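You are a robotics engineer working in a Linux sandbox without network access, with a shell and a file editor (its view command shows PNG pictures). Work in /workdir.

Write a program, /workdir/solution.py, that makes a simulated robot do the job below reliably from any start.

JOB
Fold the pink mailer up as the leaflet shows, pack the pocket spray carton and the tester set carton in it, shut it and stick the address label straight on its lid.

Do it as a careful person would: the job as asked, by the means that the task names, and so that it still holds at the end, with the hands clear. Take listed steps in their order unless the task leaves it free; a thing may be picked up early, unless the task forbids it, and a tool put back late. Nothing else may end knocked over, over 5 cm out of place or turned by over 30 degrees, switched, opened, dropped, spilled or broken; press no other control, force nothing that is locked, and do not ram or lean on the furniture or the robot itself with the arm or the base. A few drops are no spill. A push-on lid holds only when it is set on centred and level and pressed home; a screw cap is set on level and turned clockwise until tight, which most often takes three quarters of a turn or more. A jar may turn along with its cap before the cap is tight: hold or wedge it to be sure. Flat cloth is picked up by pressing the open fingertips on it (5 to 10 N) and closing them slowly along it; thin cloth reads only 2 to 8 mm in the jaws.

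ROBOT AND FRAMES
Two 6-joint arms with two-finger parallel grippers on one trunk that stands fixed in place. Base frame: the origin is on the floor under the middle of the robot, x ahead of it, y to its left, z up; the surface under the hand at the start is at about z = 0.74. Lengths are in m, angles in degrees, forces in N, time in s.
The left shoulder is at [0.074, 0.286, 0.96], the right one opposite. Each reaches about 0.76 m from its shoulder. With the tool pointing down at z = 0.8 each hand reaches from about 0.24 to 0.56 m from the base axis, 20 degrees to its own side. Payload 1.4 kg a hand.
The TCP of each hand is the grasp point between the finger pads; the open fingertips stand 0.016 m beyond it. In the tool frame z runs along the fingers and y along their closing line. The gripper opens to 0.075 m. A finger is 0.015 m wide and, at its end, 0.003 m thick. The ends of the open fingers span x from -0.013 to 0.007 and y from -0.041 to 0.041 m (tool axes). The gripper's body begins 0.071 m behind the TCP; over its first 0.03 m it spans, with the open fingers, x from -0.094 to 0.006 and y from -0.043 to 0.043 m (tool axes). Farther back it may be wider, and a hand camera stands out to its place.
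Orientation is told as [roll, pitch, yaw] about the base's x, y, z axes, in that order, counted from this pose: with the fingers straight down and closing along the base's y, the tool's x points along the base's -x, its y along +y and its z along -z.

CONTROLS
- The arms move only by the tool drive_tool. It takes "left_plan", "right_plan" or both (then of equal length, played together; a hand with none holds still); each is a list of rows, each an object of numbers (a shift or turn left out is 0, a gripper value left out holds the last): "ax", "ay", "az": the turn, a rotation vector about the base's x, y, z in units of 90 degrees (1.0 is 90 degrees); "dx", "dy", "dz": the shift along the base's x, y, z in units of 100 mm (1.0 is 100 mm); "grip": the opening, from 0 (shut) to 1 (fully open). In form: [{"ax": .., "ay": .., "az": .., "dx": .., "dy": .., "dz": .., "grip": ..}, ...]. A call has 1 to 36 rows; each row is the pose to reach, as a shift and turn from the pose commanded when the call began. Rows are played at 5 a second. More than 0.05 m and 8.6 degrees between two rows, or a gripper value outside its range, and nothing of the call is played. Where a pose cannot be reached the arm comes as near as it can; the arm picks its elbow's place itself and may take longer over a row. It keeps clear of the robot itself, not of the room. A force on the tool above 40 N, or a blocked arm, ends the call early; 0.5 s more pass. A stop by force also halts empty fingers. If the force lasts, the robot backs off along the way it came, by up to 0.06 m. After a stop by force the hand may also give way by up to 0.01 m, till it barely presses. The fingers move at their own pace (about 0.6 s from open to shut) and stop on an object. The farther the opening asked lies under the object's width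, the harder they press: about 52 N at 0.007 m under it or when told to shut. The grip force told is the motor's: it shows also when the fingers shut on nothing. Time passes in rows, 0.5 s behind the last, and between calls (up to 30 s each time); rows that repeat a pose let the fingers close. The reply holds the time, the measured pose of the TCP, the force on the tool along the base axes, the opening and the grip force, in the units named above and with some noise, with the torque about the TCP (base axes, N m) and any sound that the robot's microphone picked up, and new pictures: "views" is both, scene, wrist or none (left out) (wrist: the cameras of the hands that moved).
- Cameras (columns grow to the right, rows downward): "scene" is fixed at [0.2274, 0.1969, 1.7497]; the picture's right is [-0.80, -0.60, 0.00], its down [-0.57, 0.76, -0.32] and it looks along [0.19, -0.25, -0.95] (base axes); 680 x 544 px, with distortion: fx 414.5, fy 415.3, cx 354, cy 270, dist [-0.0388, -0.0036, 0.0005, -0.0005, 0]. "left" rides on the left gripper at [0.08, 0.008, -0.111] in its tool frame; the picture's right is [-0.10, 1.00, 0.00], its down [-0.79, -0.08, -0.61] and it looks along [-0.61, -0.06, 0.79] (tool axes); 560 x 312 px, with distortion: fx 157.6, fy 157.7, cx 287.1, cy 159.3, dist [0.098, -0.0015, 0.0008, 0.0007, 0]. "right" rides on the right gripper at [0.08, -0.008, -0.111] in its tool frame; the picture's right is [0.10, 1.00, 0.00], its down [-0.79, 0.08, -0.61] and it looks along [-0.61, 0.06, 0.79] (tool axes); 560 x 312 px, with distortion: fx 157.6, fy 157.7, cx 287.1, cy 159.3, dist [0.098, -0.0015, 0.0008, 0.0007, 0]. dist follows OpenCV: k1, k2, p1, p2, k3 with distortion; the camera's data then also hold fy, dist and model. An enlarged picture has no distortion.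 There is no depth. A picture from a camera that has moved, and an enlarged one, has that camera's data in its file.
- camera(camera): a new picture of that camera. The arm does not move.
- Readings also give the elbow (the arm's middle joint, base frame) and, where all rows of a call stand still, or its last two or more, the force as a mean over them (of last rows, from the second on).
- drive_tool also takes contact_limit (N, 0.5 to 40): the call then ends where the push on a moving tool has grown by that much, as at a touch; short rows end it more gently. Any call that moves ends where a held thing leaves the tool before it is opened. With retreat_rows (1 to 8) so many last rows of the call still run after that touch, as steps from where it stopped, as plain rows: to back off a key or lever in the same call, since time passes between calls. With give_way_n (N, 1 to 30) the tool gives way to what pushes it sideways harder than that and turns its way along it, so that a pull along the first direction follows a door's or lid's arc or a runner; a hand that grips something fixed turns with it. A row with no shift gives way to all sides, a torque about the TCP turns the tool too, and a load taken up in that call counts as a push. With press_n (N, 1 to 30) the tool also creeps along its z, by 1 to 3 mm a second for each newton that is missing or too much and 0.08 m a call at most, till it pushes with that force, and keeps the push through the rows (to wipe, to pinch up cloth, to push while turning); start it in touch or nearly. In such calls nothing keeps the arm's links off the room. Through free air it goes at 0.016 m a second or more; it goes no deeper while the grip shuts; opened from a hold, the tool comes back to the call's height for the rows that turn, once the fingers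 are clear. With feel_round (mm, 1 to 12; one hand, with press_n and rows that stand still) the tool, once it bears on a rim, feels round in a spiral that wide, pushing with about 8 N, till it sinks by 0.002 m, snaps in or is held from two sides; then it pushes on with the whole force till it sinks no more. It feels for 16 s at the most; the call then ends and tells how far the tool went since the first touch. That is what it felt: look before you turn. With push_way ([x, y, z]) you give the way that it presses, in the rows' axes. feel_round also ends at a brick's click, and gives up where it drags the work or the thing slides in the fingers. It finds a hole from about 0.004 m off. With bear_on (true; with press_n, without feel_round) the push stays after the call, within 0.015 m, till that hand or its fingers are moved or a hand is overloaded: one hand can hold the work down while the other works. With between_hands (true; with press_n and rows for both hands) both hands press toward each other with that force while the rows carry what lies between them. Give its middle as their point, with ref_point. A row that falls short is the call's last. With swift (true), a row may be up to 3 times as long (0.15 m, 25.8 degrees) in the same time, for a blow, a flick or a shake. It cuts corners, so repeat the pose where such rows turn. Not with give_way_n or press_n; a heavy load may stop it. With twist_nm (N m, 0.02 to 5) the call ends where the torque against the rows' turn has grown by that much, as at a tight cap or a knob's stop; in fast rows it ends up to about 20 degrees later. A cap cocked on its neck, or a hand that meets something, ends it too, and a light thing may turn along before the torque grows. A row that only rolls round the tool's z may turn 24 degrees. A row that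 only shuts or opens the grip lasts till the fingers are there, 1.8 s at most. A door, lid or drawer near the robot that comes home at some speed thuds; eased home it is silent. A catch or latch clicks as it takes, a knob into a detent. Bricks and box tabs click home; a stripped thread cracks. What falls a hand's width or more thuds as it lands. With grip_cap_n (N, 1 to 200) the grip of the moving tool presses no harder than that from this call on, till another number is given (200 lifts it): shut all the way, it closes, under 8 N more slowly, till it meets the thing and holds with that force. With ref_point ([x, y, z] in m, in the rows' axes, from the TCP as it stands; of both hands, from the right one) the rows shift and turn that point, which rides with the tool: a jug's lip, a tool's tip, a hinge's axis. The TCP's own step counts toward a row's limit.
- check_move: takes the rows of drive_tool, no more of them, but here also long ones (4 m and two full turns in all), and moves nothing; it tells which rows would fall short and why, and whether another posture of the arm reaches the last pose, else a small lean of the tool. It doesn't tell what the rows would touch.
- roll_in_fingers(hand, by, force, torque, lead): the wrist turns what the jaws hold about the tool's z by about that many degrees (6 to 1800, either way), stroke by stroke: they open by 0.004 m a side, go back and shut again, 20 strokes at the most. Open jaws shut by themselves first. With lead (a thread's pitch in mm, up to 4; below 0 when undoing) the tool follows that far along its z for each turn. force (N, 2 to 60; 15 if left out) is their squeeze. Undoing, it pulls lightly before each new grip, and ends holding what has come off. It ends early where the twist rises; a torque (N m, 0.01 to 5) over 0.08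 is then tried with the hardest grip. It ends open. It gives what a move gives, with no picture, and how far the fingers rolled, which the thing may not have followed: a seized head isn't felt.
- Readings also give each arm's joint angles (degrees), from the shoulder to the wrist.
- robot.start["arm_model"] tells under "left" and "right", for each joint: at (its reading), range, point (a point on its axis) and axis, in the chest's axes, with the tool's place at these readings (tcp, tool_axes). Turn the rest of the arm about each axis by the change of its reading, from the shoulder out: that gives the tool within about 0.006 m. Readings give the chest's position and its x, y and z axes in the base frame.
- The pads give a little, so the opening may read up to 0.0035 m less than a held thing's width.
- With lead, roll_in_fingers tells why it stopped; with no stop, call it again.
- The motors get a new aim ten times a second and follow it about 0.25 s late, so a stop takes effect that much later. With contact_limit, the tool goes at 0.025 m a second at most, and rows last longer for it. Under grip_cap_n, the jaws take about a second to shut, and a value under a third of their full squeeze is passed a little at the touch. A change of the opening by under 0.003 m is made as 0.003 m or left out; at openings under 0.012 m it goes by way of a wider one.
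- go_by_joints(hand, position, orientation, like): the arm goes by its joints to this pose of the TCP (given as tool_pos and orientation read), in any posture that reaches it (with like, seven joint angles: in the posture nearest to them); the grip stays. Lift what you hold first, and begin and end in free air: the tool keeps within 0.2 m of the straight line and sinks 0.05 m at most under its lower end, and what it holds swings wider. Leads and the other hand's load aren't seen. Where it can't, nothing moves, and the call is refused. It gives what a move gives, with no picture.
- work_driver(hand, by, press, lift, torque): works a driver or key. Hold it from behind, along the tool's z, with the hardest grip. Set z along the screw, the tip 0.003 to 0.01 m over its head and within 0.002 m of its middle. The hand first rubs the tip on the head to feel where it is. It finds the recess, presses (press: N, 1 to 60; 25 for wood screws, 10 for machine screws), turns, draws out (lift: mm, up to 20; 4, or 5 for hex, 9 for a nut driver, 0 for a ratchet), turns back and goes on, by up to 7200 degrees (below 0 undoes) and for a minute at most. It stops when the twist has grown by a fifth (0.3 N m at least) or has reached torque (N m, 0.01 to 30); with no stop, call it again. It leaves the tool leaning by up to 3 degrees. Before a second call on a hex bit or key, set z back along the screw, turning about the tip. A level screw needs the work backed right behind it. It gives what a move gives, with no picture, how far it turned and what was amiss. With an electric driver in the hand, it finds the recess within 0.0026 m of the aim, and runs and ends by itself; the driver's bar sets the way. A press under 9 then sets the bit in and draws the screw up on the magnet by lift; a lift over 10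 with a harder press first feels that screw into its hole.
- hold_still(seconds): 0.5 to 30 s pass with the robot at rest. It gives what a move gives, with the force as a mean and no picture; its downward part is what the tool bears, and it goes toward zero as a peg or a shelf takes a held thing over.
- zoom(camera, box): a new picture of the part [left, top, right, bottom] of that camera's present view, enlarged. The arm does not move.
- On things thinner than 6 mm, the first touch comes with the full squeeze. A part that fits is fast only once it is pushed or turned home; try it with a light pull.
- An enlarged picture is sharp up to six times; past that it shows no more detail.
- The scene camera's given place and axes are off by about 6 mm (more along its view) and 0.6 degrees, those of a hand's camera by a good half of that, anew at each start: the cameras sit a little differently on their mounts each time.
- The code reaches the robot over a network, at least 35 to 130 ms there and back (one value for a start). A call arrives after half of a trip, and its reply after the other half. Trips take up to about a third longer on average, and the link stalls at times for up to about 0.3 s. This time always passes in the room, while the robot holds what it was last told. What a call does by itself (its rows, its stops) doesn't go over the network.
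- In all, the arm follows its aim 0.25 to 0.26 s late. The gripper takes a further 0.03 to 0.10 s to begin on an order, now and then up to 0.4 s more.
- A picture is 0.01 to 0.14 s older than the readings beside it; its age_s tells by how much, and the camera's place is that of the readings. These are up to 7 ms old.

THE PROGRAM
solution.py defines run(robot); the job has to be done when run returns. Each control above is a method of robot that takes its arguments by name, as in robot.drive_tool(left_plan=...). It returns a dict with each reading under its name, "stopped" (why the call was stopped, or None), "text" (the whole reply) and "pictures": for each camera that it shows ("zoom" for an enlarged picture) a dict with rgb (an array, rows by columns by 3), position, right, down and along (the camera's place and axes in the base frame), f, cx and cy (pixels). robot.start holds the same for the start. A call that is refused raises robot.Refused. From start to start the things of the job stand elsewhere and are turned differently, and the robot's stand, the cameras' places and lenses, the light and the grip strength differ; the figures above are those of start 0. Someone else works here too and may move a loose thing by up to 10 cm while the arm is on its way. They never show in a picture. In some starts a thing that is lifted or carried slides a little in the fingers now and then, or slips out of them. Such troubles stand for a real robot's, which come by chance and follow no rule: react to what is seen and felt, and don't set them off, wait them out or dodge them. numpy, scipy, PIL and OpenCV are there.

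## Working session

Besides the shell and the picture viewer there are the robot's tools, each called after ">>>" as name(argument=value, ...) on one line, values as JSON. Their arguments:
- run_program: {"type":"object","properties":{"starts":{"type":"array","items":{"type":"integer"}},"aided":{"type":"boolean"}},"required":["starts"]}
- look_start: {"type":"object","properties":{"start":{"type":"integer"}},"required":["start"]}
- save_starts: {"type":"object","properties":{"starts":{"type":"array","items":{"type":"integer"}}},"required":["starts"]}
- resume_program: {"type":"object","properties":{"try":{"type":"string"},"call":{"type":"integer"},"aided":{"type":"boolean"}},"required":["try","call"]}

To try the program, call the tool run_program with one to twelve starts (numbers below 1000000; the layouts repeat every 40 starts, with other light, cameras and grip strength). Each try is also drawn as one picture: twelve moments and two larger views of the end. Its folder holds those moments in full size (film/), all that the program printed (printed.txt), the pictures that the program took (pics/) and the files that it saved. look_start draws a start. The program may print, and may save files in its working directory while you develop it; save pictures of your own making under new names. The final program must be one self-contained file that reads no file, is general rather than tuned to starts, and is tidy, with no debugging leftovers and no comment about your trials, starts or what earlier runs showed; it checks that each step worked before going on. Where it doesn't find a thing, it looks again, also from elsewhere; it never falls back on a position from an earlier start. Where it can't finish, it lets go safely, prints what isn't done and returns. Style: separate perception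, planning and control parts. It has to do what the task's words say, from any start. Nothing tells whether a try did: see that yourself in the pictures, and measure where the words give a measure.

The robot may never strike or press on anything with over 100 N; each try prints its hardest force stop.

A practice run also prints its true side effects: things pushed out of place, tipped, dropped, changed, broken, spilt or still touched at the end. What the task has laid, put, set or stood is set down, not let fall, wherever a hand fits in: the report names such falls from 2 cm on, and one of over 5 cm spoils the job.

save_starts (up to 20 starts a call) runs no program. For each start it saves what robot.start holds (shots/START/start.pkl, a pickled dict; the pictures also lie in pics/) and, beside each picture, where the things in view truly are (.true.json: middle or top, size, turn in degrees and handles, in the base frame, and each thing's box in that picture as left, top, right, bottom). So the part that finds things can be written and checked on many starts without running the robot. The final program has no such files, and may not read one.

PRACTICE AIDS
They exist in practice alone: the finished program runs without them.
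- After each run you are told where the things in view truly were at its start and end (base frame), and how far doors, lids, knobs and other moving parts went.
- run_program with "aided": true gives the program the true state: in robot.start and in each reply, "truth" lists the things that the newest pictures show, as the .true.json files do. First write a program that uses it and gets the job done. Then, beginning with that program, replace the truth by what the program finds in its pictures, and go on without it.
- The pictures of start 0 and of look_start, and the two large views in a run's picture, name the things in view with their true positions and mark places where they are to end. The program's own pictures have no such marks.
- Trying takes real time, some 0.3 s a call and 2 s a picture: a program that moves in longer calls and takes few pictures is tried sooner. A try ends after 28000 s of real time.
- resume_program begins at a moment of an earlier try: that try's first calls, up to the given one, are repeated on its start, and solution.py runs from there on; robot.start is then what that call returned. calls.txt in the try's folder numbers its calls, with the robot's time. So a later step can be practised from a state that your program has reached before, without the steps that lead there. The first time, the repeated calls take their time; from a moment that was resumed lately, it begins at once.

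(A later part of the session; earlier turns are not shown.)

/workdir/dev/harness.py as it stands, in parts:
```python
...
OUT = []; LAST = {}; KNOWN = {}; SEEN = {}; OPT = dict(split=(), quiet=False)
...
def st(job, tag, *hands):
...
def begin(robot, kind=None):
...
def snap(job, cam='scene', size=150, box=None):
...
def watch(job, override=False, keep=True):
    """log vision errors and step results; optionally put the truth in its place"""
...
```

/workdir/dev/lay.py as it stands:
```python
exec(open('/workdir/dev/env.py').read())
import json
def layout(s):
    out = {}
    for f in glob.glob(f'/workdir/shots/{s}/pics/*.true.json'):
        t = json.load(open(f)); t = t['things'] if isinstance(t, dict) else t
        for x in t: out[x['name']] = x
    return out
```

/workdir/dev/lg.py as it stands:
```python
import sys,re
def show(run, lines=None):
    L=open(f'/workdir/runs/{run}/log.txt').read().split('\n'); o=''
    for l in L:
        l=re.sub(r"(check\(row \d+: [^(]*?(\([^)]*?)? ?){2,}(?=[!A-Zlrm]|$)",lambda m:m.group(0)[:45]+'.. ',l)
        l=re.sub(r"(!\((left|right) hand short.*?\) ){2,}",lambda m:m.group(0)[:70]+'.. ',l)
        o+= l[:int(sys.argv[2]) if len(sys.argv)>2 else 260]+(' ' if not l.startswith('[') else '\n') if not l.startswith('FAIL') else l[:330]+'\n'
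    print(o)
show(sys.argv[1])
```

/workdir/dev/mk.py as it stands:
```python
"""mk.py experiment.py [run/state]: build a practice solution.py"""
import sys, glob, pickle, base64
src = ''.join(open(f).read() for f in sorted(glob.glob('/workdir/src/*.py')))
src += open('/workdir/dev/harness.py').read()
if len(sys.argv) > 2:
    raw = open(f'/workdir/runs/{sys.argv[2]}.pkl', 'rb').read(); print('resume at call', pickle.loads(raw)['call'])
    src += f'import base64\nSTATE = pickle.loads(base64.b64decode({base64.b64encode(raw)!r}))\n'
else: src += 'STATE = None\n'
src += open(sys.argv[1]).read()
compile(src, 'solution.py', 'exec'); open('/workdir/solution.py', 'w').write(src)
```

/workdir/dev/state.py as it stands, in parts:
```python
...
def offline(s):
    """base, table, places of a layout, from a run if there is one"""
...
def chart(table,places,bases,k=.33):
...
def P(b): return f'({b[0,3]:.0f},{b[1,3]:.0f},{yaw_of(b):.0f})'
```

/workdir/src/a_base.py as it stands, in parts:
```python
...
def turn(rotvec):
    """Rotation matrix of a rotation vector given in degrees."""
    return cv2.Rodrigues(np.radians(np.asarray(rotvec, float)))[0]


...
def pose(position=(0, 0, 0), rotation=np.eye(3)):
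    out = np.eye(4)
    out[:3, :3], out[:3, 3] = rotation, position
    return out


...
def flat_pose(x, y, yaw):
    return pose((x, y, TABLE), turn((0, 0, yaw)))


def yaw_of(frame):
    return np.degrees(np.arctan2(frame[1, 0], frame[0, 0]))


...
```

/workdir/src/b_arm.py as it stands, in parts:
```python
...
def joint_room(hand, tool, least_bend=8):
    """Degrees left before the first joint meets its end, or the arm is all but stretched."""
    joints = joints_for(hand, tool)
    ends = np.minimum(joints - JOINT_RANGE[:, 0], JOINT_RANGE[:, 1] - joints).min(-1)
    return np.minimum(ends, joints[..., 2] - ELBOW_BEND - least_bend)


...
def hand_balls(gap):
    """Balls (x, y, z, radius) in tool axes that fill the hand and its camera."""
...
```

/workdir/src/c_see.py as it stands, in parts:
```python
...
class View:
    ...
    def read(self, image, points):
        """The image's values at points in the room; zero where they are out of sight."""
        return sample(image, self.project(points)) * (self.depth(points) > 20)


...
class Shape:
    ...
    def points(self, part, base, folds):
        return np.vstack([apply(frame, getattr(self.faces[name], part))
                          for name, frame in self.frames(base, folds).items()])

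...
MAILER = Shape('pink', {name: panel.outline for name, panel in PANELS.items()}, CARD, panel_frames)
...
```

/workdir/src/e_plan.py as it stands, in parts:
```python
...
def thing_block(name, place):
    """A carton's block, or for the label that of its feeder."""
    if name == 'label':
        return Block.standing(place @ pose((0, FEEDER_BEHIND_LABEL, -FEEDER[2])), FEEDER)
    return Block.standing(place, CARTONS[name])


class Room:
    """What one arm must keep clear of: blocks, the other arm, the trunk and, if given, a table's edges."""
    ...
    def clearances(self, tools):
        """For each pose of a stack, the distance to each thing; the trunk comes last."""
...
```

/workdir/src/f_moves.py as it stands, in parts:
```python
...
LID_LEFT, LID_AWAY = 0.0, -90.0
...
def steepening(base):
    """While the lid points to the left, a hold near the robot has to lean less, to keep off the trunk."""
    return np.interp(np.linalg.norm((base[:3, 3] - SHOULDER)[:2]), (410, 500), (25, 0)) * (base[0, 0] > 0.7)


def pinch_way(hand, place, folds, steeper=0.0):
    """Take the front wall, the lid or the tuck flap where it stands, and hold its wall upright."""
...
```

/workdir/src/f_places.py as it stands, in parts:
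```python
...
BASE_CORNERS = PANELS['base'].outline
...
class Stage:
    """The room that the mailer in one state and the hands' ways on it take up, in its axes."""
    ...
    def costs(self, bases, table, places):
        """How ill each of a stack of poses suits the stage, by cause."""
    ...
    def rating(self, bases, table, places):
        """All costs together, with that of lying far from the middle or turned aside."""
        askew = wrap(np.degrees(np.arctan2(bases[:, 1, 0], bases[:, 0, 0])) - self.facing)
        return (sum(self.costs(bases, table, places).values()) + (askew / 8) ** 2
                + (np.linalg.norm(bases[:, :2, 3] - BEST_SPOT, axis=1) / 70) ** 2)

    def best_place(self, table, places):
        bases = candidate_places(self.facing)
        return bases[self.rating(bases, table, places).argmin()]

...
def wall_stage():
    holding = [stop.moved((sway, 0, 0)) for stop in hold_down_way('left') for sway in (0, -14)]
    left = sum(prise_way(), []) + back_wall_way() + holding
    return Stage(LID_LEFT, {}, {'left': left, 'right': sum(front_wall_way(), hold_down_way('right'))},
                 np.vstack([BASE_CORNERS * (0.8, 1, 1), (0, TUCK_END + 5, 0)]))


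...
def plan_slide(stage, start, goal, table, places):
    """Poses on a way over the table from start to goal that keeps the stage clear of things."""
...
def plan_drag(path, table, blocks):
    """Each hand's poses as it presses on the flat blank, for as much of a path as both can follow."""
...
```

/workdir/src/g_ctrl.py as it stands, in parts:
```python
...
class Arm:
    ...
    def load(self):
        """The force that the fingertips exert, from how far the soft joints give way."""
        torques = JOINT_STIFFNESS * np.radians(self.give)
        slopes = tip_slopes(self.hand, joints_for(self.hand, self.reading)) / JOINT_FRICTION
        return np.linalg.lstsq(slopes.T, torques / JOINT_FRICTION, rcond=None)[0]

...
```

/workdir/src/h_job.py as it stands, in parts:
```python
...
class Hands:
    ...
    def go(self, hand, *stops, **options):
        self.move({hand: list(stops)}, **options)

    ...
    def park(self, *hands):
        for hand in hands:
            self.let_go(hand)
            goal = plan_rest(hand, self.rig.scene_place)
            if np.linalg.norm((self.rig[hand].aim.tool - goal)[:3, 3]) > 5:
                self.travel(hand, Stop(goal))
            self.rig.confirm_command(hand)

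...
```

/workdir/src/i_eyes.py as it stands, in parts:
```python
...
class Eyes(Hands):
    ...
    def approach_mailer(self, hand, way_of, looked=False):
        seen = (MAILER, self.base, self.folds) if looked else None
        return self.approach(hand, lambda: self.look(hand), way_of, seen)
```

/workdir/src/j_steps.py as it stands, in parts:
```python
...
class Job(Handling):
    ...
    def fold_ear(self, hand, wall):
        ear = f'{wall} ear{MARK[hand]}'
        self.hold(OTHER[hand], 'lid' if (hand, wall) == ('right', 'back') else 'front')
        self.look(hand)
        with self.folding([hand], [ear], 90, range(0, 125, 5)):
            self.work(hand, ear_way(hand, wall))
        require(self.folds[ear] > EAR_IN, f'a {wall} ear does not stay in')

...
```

```bash
cd /workdir && python dev/lg.py 134_start17 230 | tail -9; python dev/lg.py 122_start1 230 | tail -7;  python dev/lg.py 134_start1 300 | tail -5; python dev/lg.py 134_start14 400 | tail -5
```

```text
calibrate  put_aside spray la<4,-4,0> sp<-1,1,-0> te<2,1,1> la<4,-4,0> sp<0,4,-1> sp<8,-11,-0>  put_aside tester te<9,-7,0> te<8,-10,-0>  lay_out_blank(391,-32,13)  calibrate  [s3 154]
raise_back_wall r<-5,-0,0> l<-4,-3,0> m<0,-0,0 B84/84> B=84 be+=-4 be-=-4 [s4 185]
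raise_front_wall l<1,-2,0> r<-4,1,1> m<0,-0,-0 F85/83> B=76 F=83 [s5 226]
bring l front(345,90,-74) l<1,-2,0> B=74 [s6 240]
FAIL fold_ears r: the fingers missed the card l<2,-7,-0> MOVED l<2,-1,1> r<-1,-2,0> m<-1,-2,0 fe+90/84 F83/91> l<2,-7,0> MOVED l<2,-5,0> be-=-1 fe+=84
FAIL fold_ears r: the mailer is not where it was CLEAR@288(the fingers missed the card) l<44,14,1> MOVED LOST be+=-1
FAIL fold_ears r: the mailer is not where it was CLEAR@312(the mailer is not where it was) LOST 
FAIL fold_ears r: the mailer is not where it was CLEAR@327(the mailer is not where it was) LOST 
GAVE UP in step 7: the mailer is not where it was END t=688 B75 be+-1 be--1 F83 fe+84 fe--1 i+-0 i--0 L1 o+1 o-1 t+-0 t-0 T1 sp(-61,327,-151)z9 te(-142,226,-121)z8 la(347,-114,-68)z75 {'name': 'address label', 'centre': [0.412, -0.329, 0.815], 'size': [0.06, 0.08, 0.0], 'yaw': -128.0, 'tilt': 0, 'foot_top_z': [0.815, 0.816]}  
raise_front_wall l<3,-3,-0> r<-1,-2,-0> m<-0,0,0 F88/84> B=76 F=84 [s5 197]
bring l front(405,30,-90) l<2,-2,0> !(left hand short: row 9 (row 9: BOdy; sh) B=74 o-=2 [s6 210]
FAIL fold_ears r: the fingers missed the card r<2,1,1> m<0,-1,0 fe+80/76> l<-2,-5,0> B=71 fe+=76
FAIL fold_ears r: the mailer is not where it was CLEAR@233(the fingers missed the card) LOST 
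FAIL fold_ears r: the mailer is not where it was CLEAR@250(the mailer is not where it was) LOST 
FAIL fold_ears r: the mailer is not where it was CLEAR@265(the mailer is not where it was) LOST 
GAVE UP in step 7: the mailer is not where it was END t=657 B71 be+0 be-1 F83 fe+76 fe--1 i+-0 i--0 L0 o+1 o-0 t+0 t--0 T1 sp(-228,280,-119)z9 te(-73,376,-15)z8 la(391,-22,5)z75 {'name': 'address label', 'centre': [0.49, -0.405, 0.815], 'size': [0.06, 0.08, 0.0], 'yaw': -56.0, 'tilt': 0, 'foot_top_z': [0.815, 0.816]}  
raise_front_wall l<2,-2,-1> r<-3,-0,-0> m<-0,0,-0 F84/85> B=71 F=85 [s5 205]
FAIL bring l front: a hand was stopped on its way l<2,0,-0> !(left hand short: row 1 (row 1: BOdy; sh) 
FAIL bring l front: a hand was stopped on its way CLEAR@223(a hand was stopped on its way) !(left hand short: row 12 (row 12: the arm can't take that pose from thi) l<2,-0,-0> !(left hand short: row 1 (row 1: BOdy; sh) 
FAIL bring l front: a hand was stopped on its way CLEAR@249(a hand was stopped on its way) !(left hand short: row 11 (row 11: the arm can't take that pose from thi) l<2,-0,-0> !(left hand short: row 1 (row 1: BOdy; sh) 
GAVE UP in step 6: a hand was stopped on its way END t=607 B71 be+-1 be--1 F85 fe+-1 fe--1 i+-0 i--0 L6 o+0 o--1 t+-0 t--0 T-0 sp(37,373,-175)z9 te(203,299,-71)z8 la(132,-309,-51)z75 {'name': 'address label', 'centre': [0.49, -0.405, 0.815], 'size': [0.06, 0.08, 0.0], 'yaw': -56.0, 'tilt': 0, 'foot_top_z': [0.815, 0.816]}  
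calibrate  put_aside spray la<-2,5,0> sp<1,2,1> te<1,1,-0> la<-2,5,0> sp<6,-3,1> sp<-7,-7,-0>  put_aside tester te<8,-1,1> te<8,-4,0>  FAIL lay_out_blank: a hand was stopped on its way !!STOP@78(stopped in row 2 (right hand): the arm was blocked (hand on something ) 
FAIL lay_out_blank: the blank does not follow the hands CLEAR@78(a hand was stopped on its way) 
FAIL lay_out_blank: the blank does not follow the hands CLEAR@190(the blank does not follow the hands) 
GAVE UP in step 2: the blank does not follow the hands END t=637 B-0 be+0 be-0 F0 fe+0 fe-0 i+-0 i--0 L0 o+0 o-0 t+1 t--0 T0 sp(190,258,-96)z9 te(-57,307,174)z8 la(57,-312,-88)z75 {'name': 'address label', 'centre': [0.448, -0.277, 0.815], 'size': [0.06, 0.08, 0.0], 'yaw': -82.0, 'tilt': 0, 'foot_top_z': [0.815, 0.816]}  
```

```bash
cd /workdir && sed -n '/^def locate/,/^class Table/p' src/c_see.py
```

```text
def locate(views, shape, base, folds={}, loose={}):
    """Pose and folds of a thing last known at `base`, also if it was moved; None if it isn't seen."""
    found = refine(views, shape, base, folds, loose)
    if agreement(views, shape, *found[:2]) < 0.93:
        rough = search(views, shape, yaw_of(base) + np.arange(-36, 37, 6), around(base, 124),
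                       base[2, 3], folds)[0]
        other = refine(views, shape, rough, folds, loose)
        if explained(views, shape, *other[:2]) > 1.03 * explained(views, shape, *found[:2]):
            found = other
    return found[:2] if agreement(views, shape, *found[:2]) > 0.7 and found[2] >= 20 else None


def was_moved(views, shape, base, folds={}):
    """Whether pictures from close by, which may show little of a thing, speak against its pose."""
    spots = shape.points('spots', base, folds)
    votes = np.array([view.read(view.votes(shape.colour), spots) for view in views])
    found, _, agreed = refine(views, shape, base, folds)
    return (votes < 0).sum() > 0.12 * max(abs(votes).sum(), 60) or (agreed > 25 and apart(found, base, 50) > 10)


def fold_evidence(view, base, folds):
    """How well a picture bears out the mailer's shape: the area of the right colour, and its edges."""
    frames = panel_frames(base, folds)
    pixel = view.depth(base[:3, 3]) / view.focal[0]
    area = explained([view], MAILER, base, folds) * pixel ** 2
    points = np.vstack([apply(frames[name], face.edge) for name, face in MAILER.faces.items()])
    ways = np.vstack([face.ways @ frames[name][:3, :3].T for name, face in MAILER.faces.items()])
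    seen = view.read(view.clear, points) > 0.99
    for name, face in MAILER.faces.items():
        back = inverse(frames[name])
        seen &= ~face.hides(apply(back, view.frame[:3, 3]), apply(back, points))
    pixels, normals = edge_normals(view, points[seen], ways[seen])
    once = np.unique(np.round(pixels * pixel / CELL), axis=0, return_index=True)[1]
    pixels, normals = pixels[once], normals[once]
    across = sample(view.light, pixels[:, None] + normals[:, None] * np.arange(-3.0, 4)[:, None])
    steps = abs(across[:, 2:] - across[:, :-2]).max(1)
    return area / 40 + (np.minimum(steps / 0.12, 1) - 0.4).sum()


def fit_fold(views, base, folds, loose, creases, angles):
    """Pose and folds of the mailer when some creases, all alike, may stand at any of these angles."""
    def evidence(fit):
        return sum(fold_evidence(view, *fit) for view in views)

    fits = []
    for place, others in filter(None, [(base, folds), locate(views, MAILER, base, folds, loose)]):
        best = max(((place, {**others, **dict.fromkeys(creases, angle)}) for angle in angles), key=evidence)
        fits += [best, refine(views, MAILER, *best, loose)[:2]]
    return max(fits, key=evidence)


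class Table:
```

```bash
cd /workdir && cat > dev/x2.py <<'E'
def run(robot):
    job = begin(robot); watch(job); OPT['stop'] = True
    job.fold_ear('right', 'front'); st(job, 'ear')
    hand = 'left'
    job.park('right')
    stops = job.approach_mailer(hand, lambda: pinch_way(hand, 'lid', job.folds, 0)); print(OUT, job.folds); st(job, 'above', hand); snap(job, 'left')
    for k, s in enumerate(stops):
        job.go(hand, s); st(job, str(k), hand); snap(job, 'left')
    snap(job, size=110)
E
python dev/mk.py dev/x2.py 134_start17/s6
```

```text
resume at call 240
```

>>> resume_program(try="134_start17", call=240, aided=true)

```text
start 17: the program ran to its end; ended at 587 s after 66 calls; force stops 0; side effects: none; picture: runs/136_start17/film.png
truly, at the start (base frame, m): pink mailer middle [0.33, -0.009, 0.741], turned -153.0 degrees; pocket spray carton middle [0.281, 0.172, 0.749], turned 77.0 degrees; pink mailer inside top [0.332, -0.013, 0.742], turned -153.0 degrees; tester set carton middle [0.472, 0.195, 0.748], turned 159.0 degrees; address label middle [0.412, -0.329, 0.815], turned -128.0 degrees; pink mailer right back ear middle [0.271, -0.128, 0.741], turned to 0.0 degrees (shut 90.0, open 0.0); pink mailer right lid wing middle [0.315, -0.197, 0.741], turned to 0.0 degrees (shut 90.0, open 0.0); pink mailer back wall middle [0.367, -0.081, 0.741], turned to -0.0 degrees (shut 90.0, open 0.0); pink mailer lid middle [0.403, -0.151, 0.741], turned to -0.0 degrees (shut 90.0, open 0.0); pink mailer right outer wall middle [0.226, -0.062, 0.741], turned to -0.0 degrees (shut 90.0, open 0.0); pink mailer front wall middle [0.294, 0.062, 0.741], turned to 0.0 degrees (shut 90.0, open 0.0); pink mailer left front ear middle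 [0.389, 0.11, 0.741], turned to -0.0 degrees (shut 90.0, open 0.0); pink mailer right wall top middle [0.198, -0.076, 0.741], turned to -0.0 degrees (shut 90.0, open 0.0); pink mailer right inner wall middle [0.17, -0.091, 0.741], turned to -0.0 degrees (shut 90.0, open 0.0); pink mailer tuck flap middle [0.437, -0.219, 0.741], turned to -0.0 degrees (shut 90.0, open 0.0); pink mailer right front ear middle [0.2, 0.013, 0.741], turned to -0.0 degrees (shut 90.0, open 0.0)
truly, at the end (base frame, m): pink mailer middle [0.336, 0.021, 0.792], turned -57.0 degrees; pocket spray carton middle [0.59, 0.244, 0.749], turned 149.0 degrees; pink mailer inside top [0.338, 0.022, 0.788], turned -57.0 degrees; tester set carton middle [0.462, 0.264, 0.748], turned 179.0 degrees; address label middle [0.412, -0.329, 0.815], turned -128.0 degrees; pink mailer left front ear middle [0.289, 0.117, 0.852], turned to -0.8 degrees (shut 90.0, open 0.0); pink mailer front wall middle [0.348, 0.029, 0.852], turned to 83.3 degrees (shut 90.0, open 0.0); pink mailer left outer wall middle [0.273, 0.119, 0.792], turned to 0.6 degrees (shut 90.0, open 0.0); pink mailer left lid wing middle [0.385, 0.17, 0.743], turned to 0.7 degrees (shut 90.0, open 0.0); pink mailer left wall top middle [0.256, 0.146, 0.792], turned to 0.1 degrees (shut 90.0, open 0.0); pink mailer lid middle [0.438, 0.087, 0.743], turned to 0.8 degrees (shut 90.0, open 0.0); pink mailer left back ear middle [0.312, 0.133, 0.742], turned to -1.0 degrees (shut 90.0, open 0.0); pink mailer back wall middle [0.372, 0.044, 0.742], turned to 75.2 degrees (shut 90.0, open 0.0); pink mailer left inner wall middle [0.239, 0.173, 0.792], turned to -0.0 degrees (shut 90.0, open 0.0); pink mailer tuck flap middle [0.502, 0.128, 0.744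], turned to 0.7 degrees (shut 90.0, open 0.0); pink mailer right front ear middle [0.4, -0.04, 0.831], turned to 83.4 degrees (shut 90.0, open 0.0)
truly, parts that move: pink mailer right back ear turns from 90 (shut) to 0 (open) degrees: 0 at the start, -16.6 to 0.8 on the way, -4.5 at the end; pink mailer right lid wing turns from 90 (shut) to 0 (open) degrees: 0 at the start, 0 to 0.9 on the way, 0.8 at the end; pink mailer back wall turns from 90 (shut) to 0 (open) degrees: -0 at the start, -0.2 to 143.7 on the way, 75.2 at the end; pink mailer lid turns from 90 (shut) to 0 (open) degrees: -0 at the start, -11.3 to 18.1 on the way, 0.8 at the end; pink mailer right outer wall turns from 90 (shut) to 0 (open) degrees: -0 at the start, -0 to 1 on the way, 0.3 at the end; pink mailer front wall turns from 90 (shut) to 0 (open) degrees: 0 at the start, 0 to 139.7 on the way, 83.3 at the end; pink mailer left front ear turns from 90 (shut) to 0 (open) degrees: -0 at the start, -7.3 to 0.5 on the way, -0.8 at the end; pink mailer right wall top turns from 90 (shut) to 0 (open) degrees: -0 at the start, -0.1 to -0 on the way, -0 at the end
ear: box[0 2 0]y-0 F=91 fe+=84
['l<2,-7,-0>', 'MOVED', 'l<2,-2,1>', 'r<-0,-2,0>', 'm<-0,-2,0 fe+90/84>', 'l<2,-7,0>', 'MOVED', 'l<2,-5,0>'] {'back': np.float64(77.13023412649693), 'front ear+': np.float64(89.65731002185835), 'front ear-': np.float64(-1.4162446057585754), 'front': np.float64(83.93971849926945)}
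above: l[-51 81 226] lag[1 1 0] F[0 0 0] g59 box[-2 5 0]y-0 F=83
0: l[-50 83 137] lag[0 -1 -2] F[0 0 -1] g59 box[48 -48 40]y18t50 be-=-3
1: l[-51 51 137] lag[1 0 2] F[-1 0 0] g30 box[41 -25 51]y18t75 be-=-1
2: l[-50 51 137] lag[0 0 3] F[-1 0 1] g0 box[41 -25 51]y18t75
```

View /workdir/runs/136_start17/snaps.png

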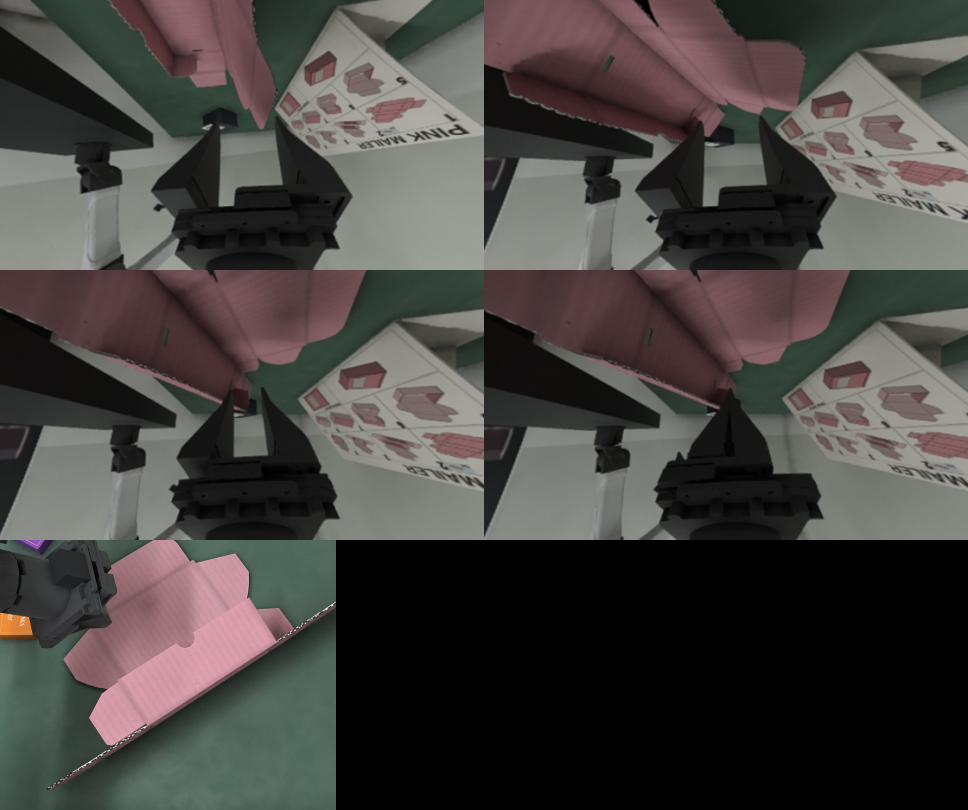

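```bash
cd /workdir && cat runs/134_start1/checks.txt 2>/dev/null | tail -3 | cut -c1-300; sed -n 205,224p runs/134_start1/calls.txt | cut -c1-220; cat src/e_plan.py
```

```text
205 444.6 s camera
206 444.7 s camera
207 449.9 s check_move
208 452.8 s drive_tool
209 453.8 s check_move
210 462.2 s drive_tool
211 466.8 s drive_tool
212 466.9 s camera
213 467.2 s camera
214 467.5 s check_move
215 469.4 s drive_tool
216 469.4 s camera
217 470.7 s drive_tool
218 471.5 s drive_tool
219 472.3 s drive_tool
220 473.1 s drive_tool
221 473.9 s drive_tool
222 474.8 s drive_tool
223 475.6 s drive_tool
224 475.6 s zoom


# ============================================================== planning: room to move

MARGIN = 22.0
GUARD_BALL = (-44, 0, -75, 58)
RESTING_JOINTS = [(-40, 5, 98, 72, 90, 0), (-100, 5, 104, 66, 90, 0), (-100, 30, 71, 74, 90, 0)]


class Block:
    """A box in the room; `frame` is at its middle."""

    def __init__(self, frame, size):
        self.frame, self.size = frame, vec(*size)

    @classmethod
    def standing(cls, place, size):
        return cls(place @ pose(UP * size[2] / 2), size)

    def distance(self, points):
        beyond = abs(apply(inverse(self.frame), points)) - self.size / 2
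        return np.linalg.norm(np.maximum(beyond, 0), axis=-1) + np.minimum(beyond.max(-1), 0)


class Trunk(Block):
    """The robot's stand and shoulders, with the gap that it keeps from them."""

    def distance(self, points):
        shoulder = np.linalg.norm(abs(points) - (41, 300, 964), axis=-1) - 78
        return np.minimum(super().distance(points), shoulder)


TABLE_TOP = Block(pose((500, 0, TABLE - 200)), (3000, 3000, 400))
TRUNK = Trunk(pose((0, 0, 660)), (320, 1200, 390))


def mailer_blocks(base, folds):
    blocks = []
    for name, frame in panel_frames(base, folds).items():
        low, high = PANELS[name].outline.min(0), PANELS[name].outline.max(0)
        blocks.append(Block(frame @ pose((low + high) / 2), high - low + UP * CARD))
    return blocks


def thing_block(name, place):
    """A carton's block, or for the label that of its feeder."""
    if name == 'label':
        return Block.standing(place @ pose((0, FEEDER_BEHIND_LABEL, -FEEDER[2])), FEEDER)
    return Block.standing(place, CARTONS[name])


class Room:
    """What one arm must keep clear of: blocks, the other arm, the trunk and, if given, a table's edges."""

    def __init__(self, hand, on_hand, blocks, other=None, table=None):
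        self.hand, self.blocks, self.other, self.table = hand, blocks, other, table
        self.on_hand = np.vstack([GUARD_BALL, on_hand])

    def clearances(self, tools):
        """For each pose of a stack, the distance to each thing; the trunk comes last."""
        centres, radii = arm_balls(self.hand, tools, self.on_hand)
        found = [(block.distance(centres[:, 1:]) - radii[1:]).min(1) for block in self.blocks]
        if self.other:
            spans = np.linalg.norm(centres[:, :, None] - self.other[0][0], axis=-1)
            found.append((spans - radii[:, None] - self.other[1]).min((1, 2)))
        if self.table:
            found.append(self.table.inset(apply(tools, TIP)) / 2)
        found.append((TRUNK.distance(centres) - radii).min(1))
        return np.stack(found, 1)


def by_joints(hand, corners):
    """Tool poses close together on straight lines in joint space through the corners."""
    joints = [corners[0]]
    for start, end in zip(corners, corners[1:]):
        tips = apply(tool_pose(hand, [start, end]), TIP)
        count = int(max(abs(end - start).max() / 6.5, np.linalg.norm(tips[1] - tips[0]) / 32)) + 1
        joints += list(np.linspace(start, end, count + 1)[1:])
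    return tool_pose(hand, joints)


def ways_out(hand, tool, height):
    """Joint-space corners of a few ways from a pose up to a height over the table."""
    tip, ways = apply(tool, TIP), []
    for aside in (vec(0, 0, 0), tool[:3, 2] * -60, vec(-70, 0, 0), vec(-20, SIDE[hand] * 100, 0)):
        rise = max(0.0, TABLE + height - tip[2] - aside[2])
        shifts = [aside + UP * rise * part for part in np.linspace(0, 1, int(rise / 55) + 2)]
        joints = joints_for(hand, np.array([pose(shift) @ tool for shift in shifts]))
        corners = [joints_for(hand, tool), *within_range(joints, 5)]
        ways.append([corner for k, corner in enumerate(corners)
                     if k == 0 or abs(corner - corners[k - 1]).max() > 0.01])
    return ways


def plan_travel(room, start, goal):
    """Paths of tool poses from start to goal, the clear and short ones first."""
    hand, options = room.hand, []
    ends = room.clearances(np.array([start, goal]))
    for height in (0, 60, 110, 180, 260):
        for out in ways_out(hand, start, height):
            for back in ways_out(hand, goal, height):
                path = by_joints(hand, out + back[::-1])
                steps = np.linalg.norm(np.diff(apply(path, [TIP, WRIST]), axis=0), axis=2).max(1)
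                gone = np.append(0, np.cumsum(steps))[:, None]
                needed = np.minimum(np.minimum(ends[0] + gone / 6, ends[1] + (gone[-1] - gone) / 6),
                                    MARGIN) - 3
                lacks = np.maximum(needed - room.clearances(path), 0).max(0)
                lack = lacks.max() + 3 * lacks[-1]
                options.append((lack * 200 + gone[-1, 0], lack, path[1:]))
        if sum(lack == 0 for _, lack, _ in options) >= 3:
            break
    return [path for _, _, path in sorted(options, key=lambda option: option[0])]


def plan_rest(hand, eye):
    """A pose for the idle arm in which it hides little of the table from a camera at `eye`."""
    rays = np.array([unit(spot - eye) for spot in level_grid((230, -280), (560, 300), 40, TABLE).reshape(-1, 3)])

    def hidden(tool):
        centres, radii = whole_arm_balls(hand, tool, hand_balls(FULL_GAP))
        return (np.linalg.norm(np.cross(centres - eye, rays[:, None]), axis=2) < radii).any(1).mean()

    tools = tool_pose(hand, RESTING_JOINTS)
    return tools[np.argmin([hidden(tool) + 0.1 * k for k, tool in enumerate(tools)])]
```

```bash
cd /workdir && cat dev/env.py dev/state.py | head -40; cat > /tmp/a.py <<'E'
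exec(open('/workdir/dev/env.py').read())
import glob, pickle
for f in sorted(glob.glob('/workdir/runs/134_*/s5.pkl') + glob.glob('/workdir/runs/122_*/s5.pkl')):
    s = pickle.load(open(f, 'rb')); base, folds = s['job']['base'], s['job']['folds']
    o = f'{f[14:26]} ({base[0,3]:.0f},{base[1,3]:.0f},{yaw_of(base):.0f}) st{steepening(base):.0f}'
    for place in ('front', 'lid'):
        o += ' | ' + place
        for steeper in (0, 8, 16, 24):
            tools = base @ np.array([x.tool for x in pinch_way('left', place, folds, steeper)])
            o += f' {Room("left", hand_balls(40), []).clearances(tools).min():.0f}/{joint_room("left", tools).min():.0f}'
    print(o)
E
python /tmp/a.py
```

```text
import glob
exec(''.join(open(f).read() for f in sorted(glob.glob('/workdir/src/*.py'))))
np.set_printoptions(precision=1, suppress=True, linewidth=220)
exec(open('/workdir/dev/off.py').read()); exec(open('/workdir/dev/lay.py').read())
def offline(s):
    """base, table, places of a layout, from a run if there is one"""
    f=sorted(glob.glob(f'/workdir/runs/*_start{s}/found.pkl')+glob.glob(f'/workdir/shots/{s}/found.pkl'))
    if not f:
        class R: start=pickle.load(open(f'/workdir/shots/{s}/start.pkl','rb'))
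        j=Eyes(R); j.base=search(j.overviews[:1],MAILER,range(0,360,6))[0]; j.survey.blank_lies_at(j.base)
        for v in j.overviews: j.survey.add_picture(v,True)
        j.survey.settle(); j.survey.settle(); j.base=j.survey.blank; j.find_things()
        f=[f'/workdir/shots/{s}/found.pkl']; pickle.dump(dict(table=vars(j.table),job=dict(base=j.base,places=j.places)),open(f[0],'wb'))
    d=pickle.load(open(f[0],'rb')); t=Table.__new__(Table); t.__dict__.update(d['table'])
    return d['job']['base'],t,d['job']['places']
def chart(table,places,bases,k=.33):
    im=np.full((int(760*k),int(1000*k),3),255,np.uint8)
    def px(p): p=np.asarray(p); return np.round(np.stack([(500-p[...,1])*k,(860-p[...,0])*k],-1)).astype(np.int32)
    X,Y=np.meshgrid(860-np.arange(im.shape[0])/k,500-np.arange(im.shape[1])/k,indexing='ij'); P=np.stack([X,Y,X*0+TABLE],-1)
    im[table.inset(P)>0]=(200,230,200); im[table.distance(P)<0]=(120,120,120)
    for n,p in places.items():
        b=thing_block(n,p); cv2.fillPoly(im,[px(apply(b.frame,np.array([(-1,-1,0),(1,-1,0),(1,1,0),(-1,1,0)])*b.size/2))],dict(spray=(150,0,255),tester=(255,130,0),label=(0,0,0))[n])
    for pts,col in bases:
        q=px(pts); q=q[(q>=0).all(1)&(q<im.shape[1::-1]).all(1)]; im[q[:,1],q[:,0]]=col
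    return im
def P(b): return f'({b[0,3]:.0f},{b[1,3]:.0f},{yaw_of(b):.0f})'
122_start0/s (373,-84,11) st1 | front 7/31 15/26 27/20 46/10 | lid 44/12 65/9 85/5 105/1
122_start1/s (387,-85,-4) st0 | front 4/54 12/45 25/35 44/24 | lid 52/34 74/25 96/16 118/7
122_start11/ (403,19,13) st16 | front 41/51 49/46 60/40 77/34 | lid 52/26 74/21 96/16 117/11
122_start13/ (389,29,20) st20 | front 39/43 47/42 58/38 75/33 | lid 45/18 67/16 88/13 108/9
122_start2/s (380,2,-4) st17 | front -2/55 6/59 19/50 38/41 | lid 47/42 69/34 91/26 113/18
122_start4/s (377,2,-2) st18 | front -4/54 4/58 17/49 36/41 | lid 51/35 73/27 94/20 115/12
134_start1/s (379,-89,-5) st0 | front -5/53 4/44 16/35 36/24 | lid 48/35 70/26 92/18 114/9
134_start16/ (394,-11,1) st12 | front 16/53 24/53 36/45 54/36 | lid 55/33 77/26 99/18 121/10
134_start17/ (375,-21,16) st14 | front 17/40 25/36 37/32 54/28 | lid 45/15 66/12 87/10 106/6
134_start19/ (426,-47,9) st0 | front 57/44 65/36 77/28 93/15 | lid 70/19 91/12 113/4 135/-5
134_start53/ (393,29,21) st20 | front 45/43 52/41 63/37 79/33 | lid 46/17 68/15 89/12 110/9
134_start6/s (380,-14,2) st14 | front 2/53 10/51 23/44 42/36 | lid 51/29 73/23 94/16 115/9
```

```bash
cd /workdir && sed -n 135,251p src/f_places.py; sed -n '78,112p' runs/134_start14/calls.txt | awk '{printf "%s:%s ", $2, substr($4,1,5)}'
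```

```text
    """Which hand shuts the lid and how the label is gripped, so that one place suits both."""
    bases = candidate_places(LID_AWAY)
    shutting = {hand: lid_stage(hand).rating(bases, table, {'label': label}) + 2 * (hand == 'right')
                for hand in HANDS}
    options = [((shutting[hand] + costs).min(), hand, grip)
               for grip, costs in plan_label(table, label, bases) for hand in HANDS]
    return min(options, key=lambda option: option[0])[1:]


def plan_slide(stage, start, goal, table, places):
    """Poses on a way over the table from start to goal that keeps the stage clear of things."""
    swing = wrap(yaw_of(goal) - yaw_of(start))
    count = int(max(abs(swing) / 8, np.linalg.norm((goal - start)[:2, 3]) / 20)) + 7
    parts = np.linspace(0, 1, count)
    yaws = yaw_of(start) + swing * np.interp(range(count), (2, count - 3), (0, 1))
    line = start[:2, 3] + parts[:, None] * (goal - start)[:2, 3]
    asides = level_grid((-135, -135), (136, 136), 15, 0).reshape(-1, 3)[:, :2]
    moves = (np.linalg.norm(asides[:, None] - asides, axis=2) / 16) ** 2
    total, came_from = np.where(asides.any(1), np.inf, 0), []
    for place, yaw in zip(line[1:], yaws[1:]):
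        bases = np.repeat(flat_pose(*place, yaw)[None], len(asides), 0)
        bases[:, :2, 3] += asides
        came_from.append((total + moves).argmin(1))
        total = (total + moves).min(1) + sum(stage.costs(bases, table, places).values())
    chosen = [len(asides) // 2]
    for step in came_from[::-1]:
        chosen.insert(0, step[chosen[0]])
    way = line + asides[chosen]
    way[1:-1] = (way[:-2] + 2 * way[1:-1] + way[2:]) / 4
    return np.array([flat_pose(*place, yaw) for place, yaw in zip(way, yaws)])


def in_the_way(name, place, swept):
    return (thing_block(name, place).distance(swept[:, :3]) - swept[:, 3]).min() < 6


def plan_parking(room, name, table, places, swept):
    """A pose for a carton clear of what will be swept, from which it can be packed later."""
    outline = np.vstack([face.edge for face in SHAPES[name].faces.values()])[::4]
    spots = np.array([flat_pose(x, y, yaw) for x in range(200, 640, 15) for y in range(-150, 450, 15)
                      for yaw in range(0, 180, 30)])
    spots = spots[table.inset(apply(spots, outline)).min(1) > 0]
    points = apply(spots, outline)
    spans, nearest = cKDTree(swept[:, :2]).query(points[..., :2], 3)
    clearance = (spans - swept[nearest, 3]).min((1, 2))
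    clearance[cKDTree(swept[:, :2]).query(spots[:, :2, 3])[0] < 35] = -50
    for block in [table] + [thing_block(other, place) for other, place in places.items() if other != name]:
        clearance = np.minimum(clearance, block.distance(points).min(1) - 8)
    merit = (np.minimum(clearance, 20) + np.minimum(clearance, 50) / 5
             + np.minimum(table.inset(points).min(1), 30) / 3
             - np.linalg.norm(spots[:, :2, 3] - HANDY_SPOT, axis=1) / 40)
    box = packed_place(name, flat_pose(*BEST_SPOT, LID_AWAY))
    for spot in spots[np.argsort(-merit)[:150]]:
        if (plan_carry(room, name, places[name], spot)[0] > 0 and plan_carry(room, name, spot, box)[0] > 0):
            return spot
    raise Failure('there is no room to put a carton aside')


def plan_nudge(room, table, top):
    """A shift that takes a carton into the open near the arm, and the tool's axes for pressing on its top."""
    def merit(shift):
        path = top + np.linspace(0.3, 1, 4)[:, None] * shift
        clearance = min(table.inset(path).min(), *(block.distance(path).min() for block in room.blocks))
        return min(clearance, 65) * 3 - np.linalg.norm((top + shift)[:2] - HANDY_SPOT)

    def ease(axes):
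        tools = np.array([tip_at(top + step, axes) for step in (0, UP * 14, shift)])
        return min(12, joint_room('left', tools).min(), room.clearances(tools).min() - 5)

    shift = max((vec(*way, 0) for length in (40, 70, 100) for way in arc((0, 0), length, 0, 340, 18)), key=merit)
    return shift, max((lean('left', 0, forward, yaw) for forward in (15, 0, 30, -15, 45, 60)
                       for yaw in (0, -30, 30, -60)), key=ease)


def pressing_tools(hand, points):
    """Tool poses for pressing on points of the table; they tilt ahead to reach far ones."""
    far = np.linalg.norm((points - SHOULDER * (1, SIDE[hand], 1))[..., :2], axis=-1)
    poses = np.array([tip_at(vec(0, 0, 0), lean(hand, 22, forward)) for forward in range(31)])
    tools = poses[np.clip((far - 400) / 6, 0, 30).astype(int)]
    tools[..., :3, 3] += points
    return tools


def plan_drag(path, table, blocks):
    """Each hand's poses as it presses on the flat blank, for as much of a path as both can follow."""
    grid = level_grid((-180, -80), (181, 241), 20, CARD + 1).reshape(-1, 3)
    ring = np.c_[arc((0, 0), 24, 0, 315, 8), np.zeros(8)]
    spots = grid[np.all([np.any([face.holds(grid + step + 0.01) for face in MAILER.faces.values()], 0)
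                         for step in ring], 0)]
    points, tools, room = apply(path, spots), {}, {}
    for hand in HANDS:
        tools[hand] = pressing_tools(hand, points)
        clearances = Room(hand, hand_balls(0), blocks).clearances(tools[hand].reshape(-1, 4, 4))
        clearance = np.minimum(clearances.min(1), clearances[:, -1] - 25)
        room[hand] = np.min([joint_room(hand, tools[hand]) - 6, clearance.reshape(points.shape[:2]) / 2 - 6,
                             table.inset(points) / 2 - 8], 0)
    beside = points[:, :, None, 1] - points[:, None, :, 1]
    ease = np.minimum(np.minimum(room['left'][:, :, None], room['right'][:, None, :]), (beside - 90) / 4)
    ease = np.minimum.accumulate(ease, 0)
    span = np.linalg.norm(spots[:, None] - spots, axis=2)
    off_centre = np.linalg.norm((spots[:, None] + spots) / 2 - (0, 41, 0), axis=2)
    steps = (ease > 0).sum(0) * (span > 150)
    score = steps + np.minimum(span, 260) / 30 - off_centre / 60 + np.clip(ease[-1], 0, 10) / 10
    pair = np.unravel_index(np.where(steps > 2, score, -99).argmax(), score.shape)
    require(steps[pair] > 2, 'the blank lies out of reach')
    return {hand: tools[hand][:steps[pair], spot] for hand, spot in zip(HANDS, pair)}


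def plan_look(room, target, inward, forward=10, yaw=0):
    """A pose from which the hand's camera has a point in view, as near the given lean as there is room."""
    options = [(abs(more) / 15 + abs(ahead) / 10 + abs(distance - 115) / 25,
                lean(room.hand, inward + more, forward + ahead, yaw), distance)
               for more in (0, -15, 15, -30) for ahead in (0, -10, 12, 24) for distance in (115, 85, 150, 200)]
    tools = np.array([tip_at(target - rotation[:, 2] * distance, rotation) for _, rotation, distance in options])
    costs = (shortfall(room.clearances(tools).min(1), 22, 4) + shortfall(joint_room(room.hand, tools), 10, 2)
             + [option[0] for option in options])
    return tools[costs.argmin()]
146.3:drive 146.4:zoom 147.4:drive 148.8:drive 150.2:drive 150.9:drive 152.3:drive 153.6:drive 153.8:check 157.0:drive 157.3:check 161.9:drive 162.0:camer 162.9:camer 169.1:check 172.9:drive 173.1:check 176.9:drive 180.1:drive 188.2:drive 188.9:drive 190.9:drive 191.1:check 193.9:drive 194.1:check 199.4:drive 199.4:camer 200.1:camer 204.8:check 207.8:drive 208.0:check 211.8:drive 215.0:drive 218.9:drive 220.9:drive 
```

View /workdir/runs/134_start14/snaps.png

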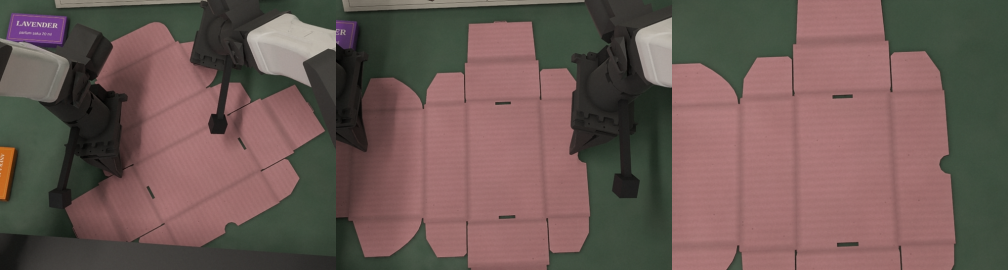

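```bash
cd /workdir && cat > /tmp/a.py <<'E'
exec(open('/workdir/dev/state.py').read())
b0, table, places = offline(14)
base = flat_pose(359, 27, 6)
places['spray'] = base @ pose((190, 258, 0), turn((0, 0, -96))); places['tester'] = base @ pose((-57, 307, 0), turn((0, 0, 174)))
stage, mover = wall_stage(), Stage(LID_LEFT, {}, {}, np.array([(0, 41, 0)]) + BASE_CORNERS / 2)
goal = stage.best_place(table, places)
print(P(b0), P(goal), stage.rating(np.array([base, goal]), table, places), {k: v.round(1) for k, v in stage.costs(np.array([base, goal]), table, places).items()})
path = plan_slide(mover, base, goal, table, places); print([P(p) for p in path])
tools = plan_drag(path, table, [thing_block(n, p) for n, p in places.items()] + [table]); print(len(tools['left']))
im = chart(table, places, [(MAILER.points('edge', goal, {}), (255, 0, 0)), (MAILER.points('edge', base, {}), (0, 0, 255))], .5); cv2.imwrite('/tmp/a.png', im[..., ::-1])
E
python /tmp/a.py
```

```text
(338,61,-158) (375,30,8) [93.9 19.2] {'edge': array([0., 0.]), 'back': array([0. , 1.4]), 'trunk': array([88.1, 15.3]), 'left': array([0., 0.]), 'right': array([0., 0.]), 'spray': array([0., 0.]), 'tester': array([4.6, 1.1]), 'label': array([0., 0.])}
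['(359,27,6)', '(362,16,6)', '(364,13,6)', '(367,14,7)', '(370,14,8)', '(372,18,8)', '(375,30,8)']
7
```

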